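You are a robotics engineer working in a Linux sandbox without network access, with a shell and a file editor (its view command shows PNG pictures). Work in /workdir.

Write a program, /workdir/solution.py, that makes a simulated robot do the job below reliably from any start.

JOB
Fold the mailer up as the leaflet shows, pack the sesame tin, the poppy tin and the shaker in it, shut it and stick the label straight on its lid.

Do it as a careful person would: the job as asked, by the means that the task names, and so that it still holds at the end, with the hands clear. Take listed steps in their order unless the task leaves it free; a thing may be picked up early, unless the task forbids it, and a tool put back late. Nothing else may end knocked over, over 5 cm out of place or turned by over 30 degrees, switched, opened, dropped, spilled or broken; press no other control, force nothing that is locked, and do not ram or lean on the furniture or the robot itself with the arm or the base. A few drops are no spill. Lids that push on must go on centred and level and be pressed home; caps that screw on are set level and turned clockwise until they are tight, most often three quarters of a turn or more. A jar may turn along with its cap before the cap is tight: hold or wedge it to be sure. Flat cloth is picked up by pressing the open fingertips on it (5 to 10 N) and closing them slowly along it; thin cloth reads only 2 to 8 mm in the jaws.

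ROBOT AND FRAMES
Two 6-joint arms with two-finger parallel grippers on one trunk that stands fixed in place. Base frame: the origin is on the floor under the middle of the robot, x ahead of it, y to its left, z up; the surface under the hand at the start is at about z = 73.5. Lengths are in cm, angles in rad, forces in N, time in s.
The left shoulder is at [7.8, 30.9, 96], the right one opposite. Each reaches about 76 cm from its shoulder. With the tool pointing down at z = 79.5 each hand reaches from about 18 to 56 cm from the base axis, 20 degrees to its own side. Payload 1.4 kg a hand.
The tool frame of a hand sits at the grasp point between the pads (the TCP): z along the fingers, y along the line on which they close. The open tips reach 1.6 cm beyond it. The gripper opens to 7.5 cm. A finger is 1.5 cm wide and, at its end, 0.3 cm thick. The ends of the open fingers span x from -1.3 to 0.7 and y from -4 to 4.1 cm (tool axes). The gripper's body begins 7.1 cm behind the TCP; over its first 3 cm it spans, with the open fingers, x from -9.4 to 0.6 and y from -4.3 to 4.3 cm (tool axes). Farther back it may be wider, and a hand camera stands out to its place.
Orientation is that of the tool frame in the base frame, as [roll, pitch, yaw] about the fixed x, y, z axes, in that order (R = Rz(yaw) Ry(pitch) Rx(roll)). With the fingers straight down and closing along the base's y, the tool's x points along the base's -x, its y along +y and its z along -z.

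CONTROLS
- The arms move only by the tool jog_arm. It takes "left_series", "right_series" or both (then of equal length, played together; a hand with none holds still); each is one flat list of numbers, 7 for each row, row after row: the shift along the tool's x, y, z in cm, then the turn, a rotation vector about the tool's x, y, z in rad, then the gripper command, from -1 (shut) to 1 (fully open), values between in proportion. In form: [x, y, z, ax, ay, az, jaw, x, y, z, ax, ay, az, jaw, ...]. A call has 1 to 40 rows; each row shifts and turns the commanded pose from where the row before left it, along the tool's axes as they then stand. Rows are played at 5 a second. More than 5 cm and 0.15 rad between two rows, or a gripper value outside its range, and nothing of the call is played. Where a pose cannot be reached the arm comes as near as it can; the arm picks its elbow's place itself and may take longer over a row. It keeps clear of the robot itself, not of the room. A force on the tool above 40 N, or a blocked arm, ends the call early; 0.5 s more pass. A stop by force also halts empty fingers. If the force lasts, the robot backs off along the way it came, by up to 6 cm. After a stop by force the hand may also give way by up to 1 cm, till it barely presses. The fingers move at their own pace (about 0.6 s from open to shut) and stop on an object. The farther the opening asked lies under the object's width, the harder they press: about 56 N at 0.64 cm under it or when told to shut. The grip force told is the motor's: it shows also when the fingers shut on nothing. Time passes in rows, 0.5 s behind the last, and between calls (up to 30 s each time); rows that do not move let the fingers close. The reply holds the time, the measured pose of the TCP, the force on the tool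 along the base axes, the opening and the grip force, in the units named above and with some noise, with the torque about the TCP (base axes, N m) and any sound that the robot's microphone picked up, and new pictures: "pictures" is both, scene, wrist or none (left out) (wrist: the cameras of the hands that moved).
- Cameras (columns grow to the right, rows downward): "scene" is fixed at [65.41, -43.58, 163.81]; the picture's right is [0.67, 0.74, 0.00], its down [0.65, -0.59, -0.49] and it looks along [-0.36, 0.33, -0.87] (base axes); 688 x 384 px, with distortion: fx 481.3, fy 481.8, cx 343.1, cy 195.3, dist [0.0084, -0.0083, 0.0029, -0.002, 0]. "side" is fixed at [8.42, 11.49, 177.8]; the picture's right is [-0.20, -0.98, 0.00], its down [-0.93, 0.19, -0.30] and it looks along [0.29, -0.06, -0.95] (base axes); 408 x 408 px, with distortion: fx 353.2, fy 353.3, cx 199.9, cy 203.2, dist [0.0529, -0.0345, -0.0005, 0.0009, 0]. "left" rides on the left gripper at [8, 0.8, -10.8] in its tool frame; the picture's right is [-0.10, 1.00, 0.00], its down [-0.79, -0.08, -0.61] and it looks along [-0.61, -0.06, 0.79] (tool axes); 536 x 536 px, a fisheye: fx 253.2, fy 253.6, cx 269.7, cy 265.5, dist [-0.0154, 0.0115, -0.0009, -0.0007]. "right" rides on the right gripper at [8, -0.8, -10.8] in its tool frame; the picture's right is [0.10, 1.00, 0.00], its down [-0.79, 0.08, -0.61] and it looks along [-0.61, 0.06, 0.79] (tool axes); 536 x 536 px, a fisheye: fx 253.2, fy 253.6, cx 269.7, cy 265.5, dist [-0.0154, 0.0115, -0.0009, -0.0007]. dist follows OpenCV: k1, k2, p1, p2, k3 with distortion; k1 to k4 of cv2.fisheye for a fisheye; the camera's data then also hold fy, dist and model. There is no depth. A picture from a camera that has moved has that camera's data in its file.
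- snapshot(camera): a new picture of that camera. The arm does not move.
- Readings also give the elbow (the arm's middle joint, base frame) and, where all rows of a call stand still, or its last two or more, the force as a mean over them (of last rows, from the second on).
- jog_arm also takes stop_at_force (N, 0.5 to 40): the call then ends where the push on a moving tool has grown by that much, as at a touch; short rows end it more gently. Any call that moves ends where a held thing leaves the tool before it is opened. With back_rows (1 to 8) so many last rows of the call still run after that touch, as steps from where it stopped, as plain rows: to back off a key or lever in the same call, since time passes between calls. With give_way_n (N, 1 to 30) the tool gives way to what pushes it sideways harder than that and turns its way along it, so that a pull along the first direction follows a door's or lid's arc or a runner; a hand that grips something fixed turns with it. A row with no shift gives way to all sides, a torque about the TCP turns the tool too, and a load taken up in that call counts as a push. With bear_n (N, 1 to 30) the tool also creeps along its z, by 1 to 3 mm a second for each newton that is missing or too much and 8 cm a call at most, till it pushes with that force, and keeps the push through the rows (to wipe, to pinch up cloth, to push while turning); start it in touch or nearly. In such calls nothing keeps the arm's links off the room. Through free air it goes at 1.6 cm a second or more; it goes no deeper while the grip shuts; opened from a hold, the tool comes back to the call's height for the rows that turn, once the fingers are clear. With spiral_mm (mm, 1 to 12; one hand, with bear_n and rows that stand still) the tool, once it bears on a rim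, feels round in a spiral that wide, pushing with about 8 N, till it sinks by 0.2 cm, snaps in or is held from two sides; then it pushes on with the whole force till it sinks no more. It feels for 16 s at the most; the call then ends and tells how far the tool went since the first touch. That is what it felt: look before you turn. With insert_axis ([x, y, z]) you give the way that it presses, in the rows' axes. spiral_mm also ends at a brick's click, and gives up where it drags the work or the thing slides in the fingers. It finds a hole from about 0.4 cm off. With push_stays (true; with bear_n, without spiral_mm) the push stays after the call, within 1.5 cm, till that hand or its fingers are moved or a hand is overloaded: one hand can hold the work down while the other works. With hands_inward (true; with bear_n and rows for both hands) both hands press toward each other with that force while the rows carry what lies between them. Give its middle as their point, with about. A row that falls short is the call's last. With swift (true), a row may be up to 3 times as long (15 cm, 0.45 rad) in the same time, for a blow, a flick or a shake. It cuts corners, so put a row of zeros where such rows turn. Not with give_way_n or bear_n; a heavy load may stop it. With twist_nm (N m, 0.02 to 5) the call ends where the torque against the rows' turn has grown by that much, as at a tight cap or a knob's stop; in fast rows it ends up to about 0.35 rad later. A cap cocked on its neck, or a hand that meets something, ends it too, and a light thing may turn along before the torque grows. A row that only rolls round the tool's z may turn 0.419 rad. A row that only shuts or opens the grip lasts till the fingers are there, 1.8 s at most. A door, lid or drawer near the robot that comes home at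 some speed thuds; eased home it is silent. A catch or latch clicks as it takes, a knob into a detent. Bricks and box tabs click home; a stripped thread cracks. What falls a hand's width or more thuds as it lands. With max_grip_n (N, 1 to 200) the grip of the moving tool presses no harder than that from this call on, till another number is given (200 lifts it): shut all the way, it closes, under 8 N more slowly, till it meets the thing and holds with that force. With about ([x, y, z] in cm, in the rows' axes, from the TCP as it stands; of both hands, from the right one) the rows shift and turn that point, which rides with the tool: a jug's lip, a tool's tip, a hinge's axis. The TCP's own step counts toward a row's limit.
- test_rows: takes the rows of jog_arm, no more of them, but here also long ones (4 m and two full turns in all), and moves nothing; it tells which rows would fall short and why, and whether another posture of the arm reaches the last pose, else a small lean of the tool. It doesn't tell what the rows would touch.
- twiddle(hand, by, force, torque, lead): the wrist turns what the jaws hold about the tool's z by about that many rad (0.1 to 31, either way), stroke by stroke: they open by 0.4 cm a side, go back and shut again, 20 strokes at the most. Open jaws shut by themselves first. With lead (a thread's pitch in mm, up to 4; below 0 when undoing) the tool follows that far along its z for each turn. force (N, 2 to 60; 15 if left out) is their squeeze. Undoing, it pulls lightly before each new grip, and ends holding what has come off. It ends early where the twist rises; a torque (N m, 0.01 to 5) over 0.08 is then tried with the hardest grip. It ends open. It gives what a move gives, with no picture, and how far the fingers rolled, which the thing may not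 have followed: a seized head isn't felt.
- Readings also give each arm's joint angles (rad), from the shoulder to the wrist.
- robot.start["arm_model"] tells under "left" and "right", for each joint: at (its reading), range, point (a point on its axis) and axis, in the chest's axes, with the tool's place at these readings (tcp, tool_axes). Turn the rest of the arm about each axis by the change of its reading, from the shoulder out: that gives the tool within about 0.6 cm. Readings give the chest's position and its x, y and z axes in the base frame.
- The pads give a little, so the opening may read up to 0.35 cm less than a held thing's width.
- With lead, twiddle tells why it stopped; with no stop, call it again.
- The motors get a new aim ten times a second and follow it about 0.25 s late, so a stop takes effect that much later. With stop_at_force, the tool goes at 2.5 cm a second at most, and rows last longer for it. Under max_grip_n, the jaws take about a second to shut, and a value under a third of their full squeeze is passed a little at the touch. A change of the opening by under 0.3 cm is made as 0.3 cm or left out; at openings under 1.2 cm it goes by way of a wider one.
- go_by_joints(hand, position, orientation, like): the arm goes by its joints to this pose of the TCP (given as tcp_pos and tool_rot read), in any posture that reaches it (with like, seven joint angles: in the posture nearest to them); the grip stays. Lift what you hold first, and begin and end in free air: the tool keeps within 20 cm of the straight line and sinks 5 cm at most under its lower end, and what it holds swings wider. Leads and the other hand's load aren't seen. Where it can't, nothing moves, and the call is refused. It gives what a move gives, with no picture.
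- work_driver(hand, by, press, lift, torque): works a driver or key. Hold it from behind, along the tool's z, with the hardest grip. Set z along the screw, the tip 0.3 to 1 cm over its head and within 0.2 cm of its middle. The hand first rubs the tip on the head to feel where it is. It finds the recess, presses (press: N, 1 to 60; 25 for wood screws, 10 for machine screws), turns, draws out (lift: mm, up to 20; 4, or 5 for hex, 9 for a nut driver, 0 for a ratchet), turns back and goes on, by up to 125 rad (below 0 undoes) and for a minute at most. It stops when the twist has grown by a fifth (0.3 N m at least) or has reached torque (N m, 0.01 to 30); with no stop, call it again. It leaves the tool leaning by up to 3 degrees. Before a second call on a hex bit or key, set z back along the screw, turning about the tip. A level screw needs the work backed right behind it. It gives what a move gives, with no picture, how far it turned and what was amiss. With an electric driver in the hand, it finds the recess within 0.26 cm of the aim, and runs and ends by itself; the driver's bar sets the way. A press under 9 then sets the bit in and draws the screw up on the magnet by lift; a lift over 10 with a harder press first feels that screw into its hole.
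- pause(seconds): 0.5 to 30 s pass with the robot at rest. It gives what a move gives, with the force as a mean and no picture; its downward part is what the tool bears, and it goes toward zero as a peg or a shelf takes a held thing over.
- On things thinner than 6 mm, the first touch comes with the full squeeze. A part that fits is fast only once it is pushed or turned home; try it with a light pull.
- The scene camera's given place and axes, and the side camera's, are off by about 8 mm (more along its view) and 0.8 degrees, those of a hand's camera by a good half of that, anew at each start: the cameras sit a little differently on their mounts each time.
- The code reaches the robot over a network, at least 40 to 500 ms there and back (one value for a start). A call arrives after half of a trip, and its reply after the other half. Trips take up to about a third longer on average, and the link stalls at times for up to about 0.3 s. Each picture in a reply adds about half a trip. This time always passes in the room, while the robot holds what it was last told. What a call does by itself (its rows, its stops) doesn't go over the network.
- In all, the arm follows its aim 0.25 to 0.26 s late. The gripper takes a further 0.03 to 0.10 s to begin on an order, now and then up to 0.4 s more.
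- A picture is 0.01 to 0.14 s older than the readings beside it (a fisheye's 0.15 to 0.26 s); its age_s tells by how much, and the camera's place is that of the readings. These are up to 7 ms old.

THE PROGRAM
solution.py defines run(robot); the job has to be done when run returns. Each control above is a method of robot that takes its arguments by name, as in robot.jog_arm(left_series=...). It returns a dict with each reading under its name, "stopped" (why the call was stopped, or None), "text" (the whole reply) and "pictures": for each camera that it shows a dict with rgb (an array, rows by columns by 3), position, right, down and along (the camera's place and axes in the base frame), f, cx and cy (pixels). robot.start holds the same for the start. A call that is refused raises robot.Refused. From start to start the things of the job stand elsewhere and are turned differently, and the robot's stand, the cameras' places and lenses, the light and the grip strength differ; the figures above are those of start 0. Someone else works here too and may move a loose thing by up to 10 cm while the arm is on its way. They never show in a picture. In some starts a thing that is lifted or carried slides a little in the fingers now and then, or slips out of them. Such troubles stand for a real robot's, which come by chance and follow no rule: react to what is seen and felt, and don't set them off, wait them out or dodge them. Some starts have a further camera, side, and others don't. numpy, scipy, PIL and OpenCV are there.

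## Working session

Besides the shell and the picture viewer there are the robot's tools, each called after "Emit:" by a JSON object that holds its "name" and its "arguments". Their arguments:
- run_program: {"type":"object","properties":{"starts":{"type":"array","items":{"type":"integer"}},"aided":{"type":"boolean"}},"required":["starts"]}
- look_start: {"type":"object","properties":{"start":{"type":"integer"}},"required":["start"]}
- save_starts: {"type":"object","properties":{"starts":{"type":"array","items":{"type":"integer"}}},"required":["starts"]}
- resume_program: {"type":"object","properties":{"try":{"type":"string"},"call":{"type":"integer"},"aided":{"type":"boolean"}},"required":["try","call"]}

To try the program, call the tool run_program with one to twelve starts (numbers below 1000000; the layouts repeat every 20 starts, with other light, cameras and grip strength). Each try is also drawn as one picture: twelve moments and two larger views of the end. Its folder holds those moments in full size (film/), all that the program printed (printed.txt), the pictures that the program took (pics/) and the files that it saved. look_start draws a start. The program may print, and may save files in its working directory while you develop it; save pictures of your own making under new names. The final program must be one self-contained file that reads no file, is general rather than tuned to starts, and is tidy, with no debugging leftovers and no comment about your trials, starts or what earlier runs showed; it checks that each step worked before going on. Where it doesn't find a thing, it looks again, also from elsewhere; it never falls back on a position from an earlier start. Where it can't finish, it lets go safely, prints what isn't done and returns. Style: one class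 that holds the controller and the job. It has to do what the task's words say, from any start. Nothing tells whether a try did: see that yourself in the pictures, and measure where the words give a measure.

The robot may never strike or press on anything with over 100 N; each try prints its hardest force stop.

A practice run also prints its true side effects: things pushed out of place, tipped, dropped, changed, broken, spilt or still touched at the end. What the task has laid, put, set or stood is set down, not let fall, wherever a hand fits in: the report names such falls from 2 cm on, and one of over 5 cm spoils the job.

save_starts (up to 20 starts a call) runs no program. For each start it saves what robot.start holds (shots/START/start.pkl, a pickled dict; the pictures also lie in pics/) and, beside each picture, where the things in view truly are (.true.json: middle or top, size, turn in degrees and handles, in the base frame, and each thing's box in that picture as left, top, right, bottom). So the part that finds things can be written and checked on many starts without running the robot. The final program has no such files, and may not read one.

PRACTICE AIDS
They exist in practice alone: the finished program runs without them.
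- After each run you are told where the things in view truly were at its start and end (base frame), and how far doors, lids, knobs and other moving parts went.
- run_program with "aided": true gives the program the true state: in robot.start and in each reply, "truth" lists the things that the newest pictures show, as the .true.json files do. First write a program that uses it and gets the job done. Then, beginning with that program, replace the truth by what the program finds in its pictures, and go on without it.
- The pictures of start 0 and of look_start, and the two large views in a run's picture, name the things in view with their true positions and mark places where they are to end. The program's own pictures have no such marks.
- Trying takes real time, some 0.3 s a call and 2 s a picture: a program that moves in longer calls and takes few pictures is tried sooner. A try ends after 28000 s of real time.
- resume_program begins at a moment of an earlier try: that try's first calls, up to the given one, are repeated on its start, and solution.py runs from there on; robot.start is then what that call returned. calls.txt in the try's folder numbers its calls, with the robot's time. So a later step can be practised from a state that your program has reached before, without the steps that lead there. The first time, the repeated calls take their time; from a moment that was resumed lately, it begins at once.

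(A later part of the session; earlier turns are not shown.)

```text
truly, at the end (base frame, cm): mailer middle [43.7, 5.8, 73.6], turned -62.0 degrees; sesame tin middle [47.7, 1.0, 75.0], turned 67.0 degrees; mailer inside top [44.0, 6.0, 73.8], turned -62.0 degrees; poppy tin middle [44.7, 5.9, 75.0], turned -99.0 degrees; label middle [45.8, 4.0, 79.4], turned -64.0 degrees; mailer left wall top middle [38.7, 15.1, 79.5], turned to 83.3 degrees (shut 90.0, open 0.0); mailer left back ear middle [41.5, 16.5, 76.4], turned to 89.5 degrees (shut 90.0, open 0.0); mailer left outer wall middle [38.6, 15.4, 76.6], turned to 89.6 degrees (shut 90.0, open 0.0); mailer left inner wall middle [38.9, 14.7, 76.7], turned to 96.0 degrees (shut 90.0, open 0.0); mailer left lid wing middle [39.4, 13.9, 77.1], turned to 103.2 degrees (shut 90.0, open 0.0); mailer right front ear middle [45.8, -5.0, 76.4], turned to 89.6 degrees (shut 90.0, open 0.0); mailer right wall top middle [48.6, -3.5, 79.5], turned to 83.6 degrees (shut 90.0, open 0.0); mailer left front ear middle [35.9, 13.5, 76.4], turned to 89.7 degrees (shut 90.0, open 0.0); mailer right outer wall middle [48.8, -3.8, 76.6], turned to 89.6 degrees (shut 90.0, open 0.0); mailer right inner wall middle [48.4, -3.2, 76.7], turned to 95.7 degrees (shut 90.0, open 0.0); mailer right lid wing middle [48.1, -2.5, 77.1], turned to 98.3 degrees (shut 90.0, open 0.0)
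truly, parts that move: mailer left wall top turns from 90 (shut) to 0 (open) degrees: 0 at the start, 0 to 84.6 on the way, 83.3 at the end; mailer back wall turns from 90 (shut) to 0 (open) degrees: -0 at the start, -0 to 92.4 on the way, 91 at the end; mailer left outer wall turns from 90 (shut) to 0 (open) degrees: 0 at the start, 0 to 90 on the way, 89.6 at the end; mailer left front ear turns from 90 (shut) to 0 (open) degrees: -0 at the start, -49.7 to 172.1 on the way, 89.7 at the end; mailer left inner wall turns from 90 (shut) to 0 (open) degrees: 0 at the start, 0 to 110.1 on the way, 96 at the end; mailer right back ear turns from 90 (shut) to 0 (open) degrees: 0 at the start, 0 to 91.9 on the way, 89.5 at the end; mailer right outer wall turns from 90 (shut) to 0 (open) degrees: 0 at the start, 0 to 90.1 on the way, 89.6 at the end; mailer lid turns from 90 (shut) to 0 (open) degrees: -0 at the start, -0.7 to 91.5 on the way, 91.4 at the end
While trying to pack the poppy tin: the poppy tin isn't in the hand
While trying to pack the poppy tin: the poppy tin has moved

start 33: the program ran to its end; ended at 820 s after 175 calls; force stops 1, the hardest at 40 N; side effects: none; picture: runs/063_start33/film.png
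truly, at the start (base frame, cm): mailer middle [30.4, 0.3, 73.6], turned -112.0 degrees; sesame tin middle [33.9, 27.6, 74.7], turned -176.0 degrees; mailer inside top [30.8, 0.1, 73.8], turned -112.0 degrees; poppy tin middle [48.3, 28.4, 74.7], turned 33.0 degrees; shaker middle [49.1, 38.8, 75.2], turned -1.0 degrees; label middle [31.3, -30.9, 81.0], turned -106.0 degrees; mailer front wall middle [22.5, 3.5, 73.6], turned to 0.0 degrees (shut 90.0, open 0.0); mailer right outer wall middle [25.2, -12.5, 73.6], turned to 0.0 degrees (shut 90.0, open 0.0); mailer right front ear middle [17.7, -8.6, 73.6], turned to -0.0 degrees (shut 90.0, open 0.0); mailer back wall middle [38.3, -3.0, 73.6], turned to -0.0 degrees (shut 90.0, open 0.0); mailer right wall top middle [24.0, -15.5, 73.6], turned to 0.0 degrees (shut 90.0, open 0.0); mailer right back ear middle [33.3, -15.0, 73.6], turned to 0.0 degrees (shut 90.0, open 0.0); mailer right inner wall middle [22.8, -18.4, 73.6], turned to 0.0 degrees (shut 90.0, open 0.0); mailer left outer wall middle [35.6, 13.0, 73.6], turned to 0.0 degrees (shut 90.0, open 0.0); mailer left front ear middle [27.6, 15.5, 73.6], turned to -0.0 degrees (shut 90.0, open 0.0); mailer lid middle [46.1, -6.2, 73.6], turned to -0.0 degrees (shut 90.0, open 0.0)
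truly, at the end (base frame, cm): mailer middle [40.6, 6.2, 73.6], turned -75.0 degrees; sesame tin middle [43.1, 1.1, 75.0], turned 133.0 degrees; mailer inside top [41.0, 6.3, 73.8], turned -75.0 degrees; poppy tin middle [41.4, 7.6, 75.0], turned -42.0 degrees; shaker middle [39.7, 13.0, 75.5], turned -87.0 degrees; label middle [31.3, -30.9, 81.0], turned -106.0 degrees; mailer left lid wing middle [38.8, 15.3, 82.7], turned to 103.1 degrees (shut 90.0, open 0.0); mailer left wall top middle [37.9, 16.4, 79.5], turned to 83.0 degrees (shut 90.0, open 0.0); mailer right lid wing middle [43.5, -2.7, 82.7], turned to 100.5 degrees (shut 90.0, open 0.0); mailer right wall top middle [43.3, -4.0, 79.5], turned to 83.4 degrees (shut 90.0, open 0.0); mailer right front ear middle [40.2, -4.8, 76.4], turned to 89.6 degrees (shut 90.0, open 0.0); mailer left outer wall middle [37.9, 16.7, 76.6], turned to 89.6 degrees (shut 90.0, open 0.0); mailer left back ear middle [40.9, 17.2, 76.4], turned to 89.5 degrees (shut 90.0, open 0.0); mailer left inner wall middle [38.0, 16.0, 76.7], turned to 96.2 degrees (shut 90.0, open 0.0); mailer right outer wall middle [43.3, -4.3, 76.6], turned to 89.6 degrees (shut 90.0, open 0.0); mailer left front ear middle [34.9, 15.6, 76.4], turned to 89.6 degrees (shut 90.0, open 0.0)
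truly, parts that move: mailer front wall turns from 90 (shut) to 0 (open) degrees: 0 at the start, 0 to 154.3 on the way, 90 at the end; mailer right outer wall turns from 90 (shut) to 0 (open) degrees: 0 at the start, 0 to 90 on the way, 89.6 at the end; mailer right front ear turns from 90 (shut) to 0 (open) degrees: -0 at the start, -46.9 to 172.1 on the way, 89.6 at the end; mailer back wall turns from 90 (shut) to 0 (open) degrees: -0 at the start, -0 to 92.4 on the way, 91.3 at the end; mailer right wall top turns from 90 (shut) to 0 (open) degrees: 0 at the start, 0 to 87.9 on the way, 83.4 at the end; mailer right back ear turns from 90 (shut) to 0 (open) degrees: 0 at the start, 0 to 91.4 on the way, 89.5 at the end; mailer right inner wall turns from 90 (shut) to 0 (open) degrees: 0 at the start, 0 to 110.3 on the way, 95.8 at the end; mailer left outer wall turns from 90 (shut) to 0 (open) degrees: 0 at the start, -0.5 to 90.3 on the way, 89.6 at the end
While trying to fold the right back ear: stopped in row 5 (right hand): the force on the tool passed its limit at 40 N (the readings are from after the stop); the commanded pose is now the measured one
While trying to crease the lid: a wing didn't fold
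While trying to shut the lid: a pose was out of reach
While trying to shut the lid: a pose was out of reach
While trying to shut the lid: stopped in row 3 (left hand): the arm was blocked (hand on something outside); the commanded pose is now the measured one
While trying to shut the lid: stopped in row 3 (left hand): the arm was blocked (hand on something outside); the commanded pose is now the measured one
While trying to shut the lid: a pose was out of reach

start 22: the program ran to its end; ended at 812 s after 162 calls; force stops 0; side effects: none; picture: runs/063_start22/film.png
truly, at the start (base frame, cm): mailer middle [41.0, -12.2, 73.6], turned -61.0 degrees; sesame tin middle [65.4, 16.0, 74.7], turned 112.0 degrees; mailer inside top [41.4, -12.0, 73.8], turned -61.0 degrees; poppy tin middle [49.6, 25.2, 74.7], turned -139.0 degrees; shaker middle [59.8, 31.4, 75.2], turned -37.0 degrees; label middle [39.8, -41.1, 81.0], turned -62.0 degrees; mailer front wall middle [33.6, -16.3, 73.6], turned to 0.0 degrees (shut 90.0, open 0.0); mailer left front ear middle [27.4, -4.9, 73.6], turned to -0.0 degrees (shut 90.0, open 0.0); mailer left outer wall middle [34.4, -0.2, 73.6], turned to 0.0 degrees (shut 90.0, open 0.0); mailer left wall top middle [32.8, 2.6, 73.6], turned to 0.0 degrees (shut 90.0, open 0.0); mailer left inner wall middle [31.3, 5.4, 73.6], turned to 0.0 degrees (shut 90.0, open 0.0); mailer back wall middle [48.5, -8.1, 73.6], turned to -0.0 degrees (shut 90.0, open 0.0); mailer left back ear middle [42.1, 3.2, 73.6], turned to 0.0 degrees (shut 90.0, open 0.0); mailer right front ear middle [40.0, -27.6, 73.6], turned to -0.0 degrees (shut 90.0, open 0.0); mailer right outer wall middle [47.7, -24.2, 73.6], turned to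 0.0 degrees (shut 90.0, open 0.0); mailer right wall top middle [49.3, -27.1, 73.6], turned to 0.0 degrees (shut 90.0, open 0.0)
truly, at the end (base frame, cm): mailer middle [43.9, 5.8, 73.6], turned -62.0 degrees; sesame tin middle [47.7, 1.0, 75.0], turned 63.0 degrees; mailer inside top [44.3, 5.9, 73.8], turned -62.0 degrees; poppy tin middle [44.9, 6.2, 75.0], turned 177.0 degrees; shaker middle [41.4, 11.0, 75.5], turned -98.0 degrees; label middle [39.8, -41.1, 81.0], turned -62.0 degrees; mailer left wall top middle [39.0, 15.0, 79.5], turned to 82.7 degrees (shut 90.0, open 0.0); mailer left back ear middle [41.7, 16.5, 76.4], turned to 89.5 degrees (shut 90.0, open 0.0); mailer left outer wall middle [38.8, 15.3, 76.6], turned to 89.6 degrees (shut 90.0, open 0.0); mailer left inner wall middle [39.2, 14.7, 76.7], turned to 96.6 degrees (shut 90.0, open 0.0); mailer left lid wing middle [39.6, 13.9, 77.2], turned to 103.2 degrees (shut 90.0, open 0.0); mailer right wall top middle [48.9, -3.5, 79.5], turned to 84.2 degrees (shut 90.0, open 0.0); mailer left front ear middle [36.2, 13.5, 76.5], turned to 89.8 degrees (shut 90.0, open 0.0); mailer right outer wall middle [49.0, -3.8, 76.6], turned to 89.6 degrees (shut 90.0, open 0.0); mailer right lid wing middle [48.3, -2.5, 77.1], turned to 100.1 degrees (shut 90.0, open 0.0); mailer right inner wall middle [48.7, -3.2, 76.7], turned to 95.1 degrees (shut 90.0, open 0.0)
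truly, parts that move: mailer front wall turns from 90 (shut) to 0 (open) degrees: 0 at the start, 0 to 157.5 on the way, 90 at the end; mailer left front ear turns from 90 (shut) to 0 (open) degrees: -0 at the start, -57.2 to 172.1 on the way, 89.8 at the end; mailer left outer wall turns from 90 (shut) to 0 (open) degrees: 0 at the start, -0.1 to 90.2 on the way, 89.6 at the end; mailer left wall top turns from 90 (shut) to 0 (open) degrees: 0 at the start, 0 to 83.7 on the way, 82.7 at the end; mailer left inner wall turns from 90 (shut) to 0 (open) degrees: 0 at the start, 0 to 110.5 on the way, 96.6 at the end; mailer back wall turns from 90 (shut) to 0 (open) degrees: -0 at the start, -0 to 92.4 on the way, 91.2 at the end; mailer left back ear turns from 90 (shut) to 0 (open) degrees: 0 at the start, 0 to 92.7 on the way, 89.5 at the end; mailer right front ear turns from 90 (shut) to 0 (open) degrees: -0 at the start, -57.2 to 172.1 on the way, 89.5 at the end
While trying to set the sesame tin aside: the sesame tin isn't in the hand
While trying to pack the poppy tin: the poppy tin has moved
While trying to stick the label on: the label stayed on its feeder
While trying to stick the label on: the label stayed on its feeder
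While trying to stick the label on: the label stayed on its feeder
While trying to stick the label on: the label stayed on its feeder
While trying to stick the label on: the label stayed on its feeder

start 24: the program ran to its end; ended at 913 s after 171 calls; force stops 0; side effects: none; picture: runs/063_start24/film.png
truly, at the start (base frame, cm): mailer middle [26.8, 7.2, 73.6], turned -90.0 degrees; sesame tin middle [35.5, 43.1, 74.7], turned -73.0 degrees; mailer inside top [27.2, 7.2, 73.8], turned -90.0 degrees; poppy tin middle [33.3, 35.1, 74.7], turned 82.0 degrees; shaker middle [46.5, 34.9, 75.2], turned 67.0 degrees; label middle [34.9, -31.7, 81.0], turned -63.0 degrees; mailer right outer wall middle [26.8, -6.6, 73.6], turned to 0.0 degrees (shut 90.0, open 0.0); mailer back wall middle [35.4, 7.2, 73.6], turned to -0.0 degrees (shut 90.0, open 0.0); mailer front wall middle [18.3, 7.2, 73.6], turned to 0.0 degrees (shut 90.0, open 0.0); mailer right back ear middle [35.2, -5.8, 73.6], turned to 0.0 degrees (shut 90.0, open 0.0); mailer right wall top middle [26.8, -9.8, 73.6], turned to 0.0 degrees (shut 90.0, open 0.0); mailer right front ear middle [18.4, -5.8, 73.6], turned to -0.0 degrees (shut 90.0, open 0.0); mailer left inner wall middle [26.9, 27.4, 73.6], turned to 0.0 degrees (shut 90.0, open 0.0); mailer right inner wall middle [26.8, -13.0, 73.6], turned to 0.0 degrees (shut 90.0, open 0.0); mailer left wall top middle [26.9, 24.2, 73.6], turned to 0.0 degrees (shut 90.0, open 0.0); mailer left outer wall middle [26.9, 20.9, 73.6], turned to 0.0 degrees (shut 90.0, open 0.0)
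truly, at the end (base frame, cm): mailer middle [44.2, 5.5, 73.6], turned -62.0 degrees; sesame tin middle [48.0, 0.6, 75.0], turned -161.0 degrees; poppy tin middle [44.9, 6.3, 75.0], turned -11.0 degrees; shaker middle [41.8, 10.8, 75.5], turned 1.0 degrees; label middle [36.8, -30.4, 81.0], turned -61.0 degrees; mailer left wall top middle [39.2, 14.7, 79.5], turned to 82.1 degrees (shut 90.0, open 0.0); mailer left back ear middle [41.9, 16.2, 76.4], turned to 89.5 degrees (shut 90.0, open 0.0); mailer left outer wall middle [39.0, 15.0, 76.6], turned to 89.6 degrees (shut 90.0, open 0.0); mailer left inner wall middle [39.4, 14.4, 76.7], turned to 97.1 degrees (shut 90.0, open 0.0); mailer left lid wing middle [39.9, 13.6, 77.2], turned to 103.2 degrees (shut 90.0, open 0.0); mailer right front ear middle [46.4, -5.3, 76.4], turned to 89.9 degrees (shut 90.0, open 0.0); mailer right wall top middle [49.2, -3.8, 79.5], turned to 84.0 degrees (shut 90.0, open 0.0); mailer left front ear middle [36.4, 13.2, 76.4], turned to 89.7 degrees (shut 90.0, open 0.0); mailer right outer wall middle [49.4, -4.1, 76.6], turned to 89.6 degrees (shut 90.0, open 0.0); mailer right lid wing middle [48.7, -2.7, 77.1], turned to 99.3 degrees (shut 90.0, open 0.0); mailer right inner wall middle [49.0, -3.4, 76.7], turned to 95.2 degrees (shut 90.0, open 0.0)
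truly, parts that move: mailer right outer wall turns from 90 (shut) to 0 (open) degrees: 0 at the start, 0 to 90 on the way, 89.6 at the end; mailer back wall turns from 90 (shut) to 0 (open) degrees: -0 at the start, -0 to 92.4 on the way, 91.2 at the end; mailer front wall turns from 90 (shut) to 0 (open) degrees: 0 at the start, 0 to 161.5 on the way, 89.9 at the end; mailer right back ear turns from 90 (shut) to 0 (open) degrees: 0 at the start, 0 to 91.8 on the way, 89.5 at the end; mailer right wall top turns from 90 (shut) to 0 (open) degrees: 0 at the start, 0 to 86.8 on the way, 84 at the end; mailer right front ear turns from 90 (shut) to 0 (open) degrees: -0 at the start, -74.7 to 172.1 on the way, 89.9 at the end; mailer left inner wall turns from 90 (shut) to 0 (open) degrees: 0 at the start, 0 to 110.9 on the way, 97.1 at the end; mailer right inner wall turns from 90 (shut) to 0 (open) degrees: 0 at the start, 0 to 110.7 on the way, 95.2 at the end
While trying to crease the front wall: the front wall wasn't pressed down
While trying to fold the front ears: a front ear didn't fold
While trying to stick the label on: the label stayed on its feeder
While trying to stick the label on: the label stayed on its feeder
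While trying to stick the label on: the label stayed on its feeder
While trying to stick the label on: the label stayed on its feeder
While trying to stick the label on: the label stayed on its feeder

start 29: the program ran to its end; ended at 824 s after 175 calls; force stops 0; side effects: none; picture: runs/063_start29/film.png
truly, at the start (base frame, cm): mailer middle [29.0, -1.5, 73.6], turned -127.0 degrees; sesame tin middle [36.8, 38.8, 74.7], turned 52.0 degrees; mailer inside top [29.3, -1.8, 73.8], turned -127.0 degrees; poppy tin middle [51.8, 8.1, 74.7], turned 168.0 degrees; shaker middle [46.5, 31.3, 75.2], turned -143.0 degrees; label middle [33.7, -39.5, 81.0], turned -91.0 degrees; mailer left inner wall middle [41.1, 14.6, 73.6], turned to 0.0 degrees (shut 90.0, open 0.0); mailer left front ear middle [30.1, 13.9, 73.6], turned to -0.0 degrees (shut 90.0, open 0.0); mailer left wall top middle [39.2, 12.0, 73.6], turned to 0.0 degrees (shut 90.0, open 0.0); mailer left outer wall middle [37.3, 9.4, 73.6], turned to 0.0 degrees (shut 90.0, open 0.0); mailer right outer wall middle [20.7, -12.5, 73.6], turned to 0.0 degrees (shut 90.0, open 0.0); mailer right back ear middle [27.8, -17.0, 73.6], turned to 0.0 degrees (shut 90.0, open 0.0); mailer right wall top middle [18.7, -15.1, 73.6], turned to 0.0 degrees (shut 90.0, open 0.0); mailer right front ear middle [14.4, -6.8, 73.6], turned to -0.0 degrees (shut 90.0, open 0.0); mailer back wall middle [35.8, -6.7, 73.6], turned to -0.0 degrees (shut 90.0, open 0.0); mailer front wall middle [22.2, 3.6, 73.6], turned to 0.0 degrees (shut 90.0, open 0.0)
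truly, at the end (base frame, cm): mailer middle [42.3, 8.5, 73.6], turned -67.0 degrees; sesame tin middle [45.4, 2.3, 75.0], turned -28.0 degrees; mailer inside top [42.7, 8.6, 73.8], turned -67.0 degrees; poppy tin middle [43.1, 8.9, 75.0], turned 122.0 degrees; shaker middle [40.4, 15.0, 75.5], turned 146.0 degrees; label middle [33.7, -39.5, 81.0], turned -91.0 degrees; mailer left lid wing middle [39.2, 17.2, 82.7], turned to 103.0 degrees (shut 90.0, open 0.0); mailer left wall top middle [38.2, 18.2, 79.5], turned to 81.9 degrees (shut 90.0, open 0.0); mailer right lid wing middle [46.4, 0.1, 82.7], turned to 100.4 degrees (shut 90.0, open 0.0); mailer left back ear middle [41.1, 19.4, 76.4], turned to 89.5 degrees (shut 90.0, open 0.0); mailer left outer wall middle [38.1, 18.5, 76.6], turned to 89.6 degrees (shut 90.0, open 0.0); mailer left inner wall middle [38.4, 17.8, 76.7], turned to 97.3 degrees (shut 90.0, open 0.0); mailer right wall top middle [46.3, -1.2, 79.5], turned to 83.8 degrees (shut 90.0, open 0.0); mailer right front ear middle [43.4, -2.4, 76.4], turned to 89.5 degrees (shut 90.0, open 0.0); mailer left front ear middle [35.3, 17.0, 76.4], turned to 89.5 degrees (shut 90.0, open 0.0); mailer right outer wall middle [46.5, -1.5, 76.6], turned to 89.6 degrees (shut 90.0, open 0.0)
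truly, parts that move: mailer left inner wall turns from 90 (shut) to 0 (open) degrees: 0 at the start, 0 to 110.1 on the way, 97.3 at the end; mailer left front ear turns from 90 (shut) to 0 (open) degrees: -0 at the start, -29 to 172 on the way, 89.5 at the end; mailer left wall top turns from 90 (shut) to 0 (open) degrees: 0 at the start, 0 to 82.1 on the way, 81.9 at the end; mailer left outer wall turns from 90 (shut) to 0 (open) degrees: 0 at the start, 0 to 90.2 on the way, 89.6 at the end; mailer right outer wall turns from 90 (shut) to 0 (open) degrees: 0 at the start, 0 to 90 on the way, 89.6 at the end; mailer right back ear turns from 90 (shut) to 0 (open) degrees: 0 at the start, 0 to 91.2 on the way, 89.5 at the end; mailer right wall top turns from 90 (shut) to 0 (open) degrees: 0 at the start, 0 to 84.3 on the way, 83.8 at the end; mailer right front ear turns from 90 (shut) to 0 (open) degrees: -0 at the start, -29 to 172.1 on the way, 89.5 at the end
While trying to crease the lid: a wing didn't fold
While trying to shut the lid: stopped in row 3 (left hand): the arm was blocked (hand on something outside); the commanded pose is now the measured one
While trying to shut the lid: stopped in row 1 (left hand): the arm was blocked (hand on something outside); the commanded pose is now the measured one
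While trying to shut the lid: stopped in row 2 (left hand): the arm was blocked (hand on something outside); the commanded pose is now the measured one
While trying to shut the lid: a pose was out of reach
While trying to shut the lid: a pose was out of reach

start 31: the program ran to its end; ended at 913 s after 199 calls; force stops 0; side effects: none; picture: runs/063_start31/film.png
truly, at the start (base frame, cm): mailer middle [24.5, 4.5, 73.6], turned -80.0 degrees; sesame tin middle [56.9, 20.1, 74.7], turned 72.0 degrees; mailer inside top [24.9, 4.5, 73.8], turned -80.0 degrees; poppy tin middle [43.6, 28.6, 74.7], turned 134.0 degrees; shaker middle [30.6, 40.0, 75.2], turned -170.0 degrees; label middle [38.5, -21.4, 81.0], turned -128.0 degrees; mailer right outer wall middle [26.8, -9.1, 73.6], turned to 0.0 degrees (shut 90.0, open 0.0); mailer back wall middle [32.9, 5.9, 73.6], turned to -0.0 degrees (shut 90.0, open 0.0); mailer right back ear middle [34.9, -6.9, 73.6], turned to 0.0 degrees (shut 90.0, open 0.0); mailer right wall top middle [27.3, -12.3, 73.6], turned to 0.0 degrees (shut 90.0, open 0.0); mailer front wall middle [16.1, 3.0, 73.6], turned to -0.0 degrees (shut 90.0, open 0.0); mailer right front ear middle [18.3, -9.7, 73.6], turned to -0.0 degrees (shut 90.0, open 0.0); mailer right inner wall middle [27.8, -15.4, 73.6], turned to 0.0 degrees (shut 90.0, open 0.0); mailer right lid wing middle [43.2, -4.4, 73.6], turned to 0.0 degrees (shut 90.0, open 0.0); mailer lid middle [41.2, 7.3, 73.6], turned to -0.0 degrees (shut 90.0, open 0.0); mailer left inner wall middle [21.1, 24.3, 73.6], turned to 0.0 degrees (shut 90.0, open 0.0)
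truly, at the end (base frame, cm): mailer middle [39.2, 4.0, 73.6], turned -73.0 degrees; sesame tin middle [42.5, -1.5, 75.0], turned 9.0 degrees; mailer inside top [39.6, 4.1, 73.8], turned -73.0 degrees; poppy tin middle [40.8, 5.3, 75.0], turned 65.0 degrees; shaker middle [39.5, 10.5, 75.5], turned 33.0 degrees; label middle [38.5, -21.4, 81.0], turned -128.0 degrees; mailer left lid wing middle [37.0, 13.0, 82.7], turned to 102.9 degrees (shut 90.0, open 0.0); mailer right lid wing middle [42.3, -4.8, 82.7], turned to 100.3 degrees (shut 90.0, open 0.0); mailer left wall top middle [36.2, 14.1, 79.5], turned to 83.1 degrees (shut 90.0, open 0.0); mailer right wall top middle [42.2, -6.1, 79.5], turned to 84.0 degrees (shut 90.0, open 0.0); label feeder middle [41.5, -23.7, 77.2], turned -128.0 degrees; mailer right front ear middle [39.1, -7.0, 76.4], turned to 89.5 degrees (shut 90.0, open 0.0); mailer left outer wall middle [36.1, 14.4, 76.6], turned to 89.6 degrees (shut 90.0, open 0.0); mailer left back ear middle [39.1, 15.0, 76.4], turned to 89.5 degrees (shut 90.0, open 0.0); mailer right outer wall middle [42.3, -6.4, 76.6], turned to 89.6 degrees (shut 90.0, open 0.0); mailer left inner wall middle [36.3, 13.7, 76.7], turned to 96.1 degrees (shut 90.0, open 0.0)
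truly, parts that move: mailer right outer wall turns from 90 (shut) to 0 (open) degrees: 0 at the start, 0 to 89.9 on the way, 89.6 at the end; mailer back wall turns from 90 (shut) to 0 (open) degrees: -0 at the start, -0 to 92.4 on the way, 91.3 at the end; mailer right back ear turns from 90 (shut) to 0 (open) degrees: 0 at the start, 0 to 94.9 on the way, 89.5 at the end; mailer right wall top turns from 90 (shut) to 0 (open) degrees: 0 at the start, 0 to 90.1 on the way, 84 at the end; mailer front wall turns from 90 (shut) to 0 (open) degrees: -0 at the start, -0 to 154.4 on the way, 90 at the end; mailer right front ear turns from 90 (shut) to 0 (open) degrees: -0 at the start, -48.4 to 172.1 on the way, 89.5 at the end; mailer right inner wall turns from 90 (shut) to 0 (open) degrees: 0 at the start, -0.1 to 107.5 on the way, 95.3 at the end; mailer right lid wing turns from 90 (shut) to 0 (open) degrees: 0 at the start, 0 to 172 on the way, 100.3 at the end
While trying to crease the front wall: the front wall wasn't pressed down
While trying to pack the poppy tin: the poppy tin has moved
While trying to shut the lid: a pose was out of reach
While trying to shut the lid: stopped in row 3 (left hand): the arm was blocked (hand on something outside); the commanded pose is now the measured one
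While trying to shut the lid: a pose was out of reach
While trying to shut the lid: a pose was out of reach
While trying to shut the lid: stopped in row 3 (left hand): the arm was blocked (hand on something outside); the commanded pose is now the measured one

start 35: the program ran to its end; ended at 110 s after 28 calls; force stops 0; side effects: none; picture: runs/063_start35/film.png
truly, at the start (base frame, cm): mailer middle [35.4, 6.1, 73.6], turned -102.0 degrees; sesame tin middle [48.6, 30.6, 74.7], turned 19.0 degrees; mailer inside top [35.8, 6.1, 73.8], turned -102.0 degrees; poppy tin middle [61.1, 30.6, 74.7], turned 165.0 degrees; shaker middle [65.7, 39.2, 75.2], turned -172.0 degrees; label middle [59.0, -25.9, 81.0], turned -83.0 degrees; mailer right front ear middle [24.4, -4.7, 73.6], turned to -0.0 degrees (shut 90.0, open 0.0); mailer front wall middle [27.0, 8.0, 73.6], turned to 0.0 degrees (shut 90.0, open 0.0); mailer right outer wall middle [32.4, -7.3, 73.6], turned to 0.0 degrees (shut 90.0, open 0.0); mailer right wall top middle [31.7, -10.4, 73.6], turned to 0.0 degrees (shut 90.0, open 0.0); mailer right inner wall middle [31.0, -13.5, 73.6], turned to 0.0 degrees (shut 90.0, open 0.0); mailer right back ear middle [40.8, -8.3, 73.6], turned to 0.0 degrees (shut 90.0, open 0.0); mailer back wall middle [43.7, 4.3, 73.6], turned to -0.0 degrees (shut 90.0, open 0.0); mailer left front ear middle [29.9, 20.6, 73.6], turned to -0.0 degrees (shut 90.0, open 0.0); mailer left outer wall middle [38.3, 19.6, 73.6], turned to 0.0 degrees (shut 90.0, open 0.0); mailer right lid wing middle [49.5, -9.1, 73.6], turned to 0.0 degrees (shut 90.0, open 0.0)
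truly, at the end (base frame, cm): mailer middle [35.4, 6.1, 73.6], turned -102.0 degrees; sesame tin middle [48.6, 30.6, 74.7], turned 19.0 degrees; mailer inside top [35.8, 6.1, 73.8], turned -102.0 degrees; poppy tin middle [60.0, 30.8, 74.7], turned 159.0 degrees; shaker middle [69.0, 33.2, 75.2], turned -172.0 degrees; label middle [59.0, -25.9, 81.0], turned -83.0 degrees; mailer right inner wall middle [31.0, -13.5, 73.6], turned to 0.0 degrees (shut 90.0, open 0.0); mailer right wall top middle [31.7, -10.4, 73.6], turned to 0.0 degrees (shut 90.0, open 0.0); mailer left front ear middle [29.9, 20.6, 73.6], turned to -0.0 degrees (shut 90.0, open 0.0); mailer right outer wall middle [32.4, -7.3, 73.6], turned to 0.0 degrees (shut 90.0, open 0.0); mailer left inner wall middle [39.7, 25.8, 73.6], turned to 0.0 degrees (shut 90.0, open 0.0); mailer left wall top middle [39.0, 22.7, 73.6], turned to 0.0 degrees (shut 90.0, open 0.0); mailer left outer wall middle [38.3, 19.6, 73.6], turned to 0.0 degrees (shut 90.0, open 0.0); mailer right back ear middle [40.8, -8.3, 73.6], turned to 0.0 degrees (shut 90.0, open 0.0); mailer right front ear middle [24.4, -4.7, 73.6], turned to -0.0 degrees (shut 90.0, open 0.0); mailer left back ear middle [46.4, 17.0, 73.6], turned to 0.0 degrees (shut 90.0, open 0.0)
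truly, parts that move: mailer right front ear turns from 90 (shut) to 0 (open) degrees: -0 at the start, -0 to -0 on the way, -0 at the end; mailer front wall turns from 90 (shut) to 0 (open) degrees: 0 at the start, 0 to 0 on the way, 0 at the end; mailer right outer wall turns from 90 (shut) to 0 (open) degrees: 0 at the start, 0 to 0 on the way, 0 at the end; mailer right wall top turns from 90 (shut) to 0 (open) degrees: 0 at the start, 0 to 0 on the way, 0 at the end; mailer right inner wall turns from 90 (shut) to 0 (open) degrees: 0 at the start, 0 to 0 on the way, 0 at the end; mailer right back ear turns from 90 (shut) to 0 (open) degrees: 0 at the start, 0 to 0 on the way, 0 at the end; mailer back wall turns from 90 (shut) to 0 (open) degrees: -0 at the start, -0 to -0 on the way, -0 at the end; mailer left front ear turns from 90 (shut) to 0 (open) degrees: -0 at the start, -0 to -0 on the way, -0 at the end
While trying to set the shaker aside: the shaker is gone
While trying to set the shaker aside: the shaker isn't in the hand
While trying to set the shaker aside: the shaker is gone
While trying to set the shaker aside: the shaker is gone
While trying to set the shaker aside: the shaker isn't in the hand
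```

```bash
cd /workdir; ls dev dev/src; wc -l dev/src/*.py
```

```text
dev:
A.npy
ba.py
c1.py
cal.pkl
cam.py
dry.py
dry2.py
e1.py
e10.py
e11.py
e12.py
e13.py
e14.py
e15.py
e16.py
e17.py
e18.py
e19.py
e2.py
e20.py
e21.py
e22.py
e23.py
e24.py
e3.py
e4.py
e5.py
e6.py
e7.py
e8.py
e9.py
ed.py
errs.pkl
f1.py
f2.py
f3.py
fitflat.py
flat.pkl
flat2.pkl
fr.py
fr2.py
gshape.py
harness.py
kc.py
kin.py
kp.py
lay.py
lay2.py
lib0.py
lib1.py
lv.py
mk.sh
mont.py
p.py
pf.py
prim.py
pv.py
pv2.py
rect.py
sh.py
show.sh
src
src_062
t1.py
t10.py
t11.py
t12.py
t13.py
t14.py
t15.py
t16.py
t17.py
t18.py
t19.py
t2.py
t20.py
t21.py
t3.py
t4.py
t5.py
t6.py
t7.py
t8.py
t9.py
tab.py
tips.pkl
top.py
truth.py
v.png
v1.py
v2.png
v2.py
v3.py
v_left.png
v_right.png
v_scene.png
v_side.png
vt.py

dev/src:
a_geometry.py
b_vision.py
c_finders.py
d_control.py
e_job.py
  276 dev/src/a_geometry.py
  145 dev/src/b_vision.py
  151 dev/src/c_finders.py
  471 dev/src/d_control.py
  842 dev/src/e_job.py
 1885 total
```

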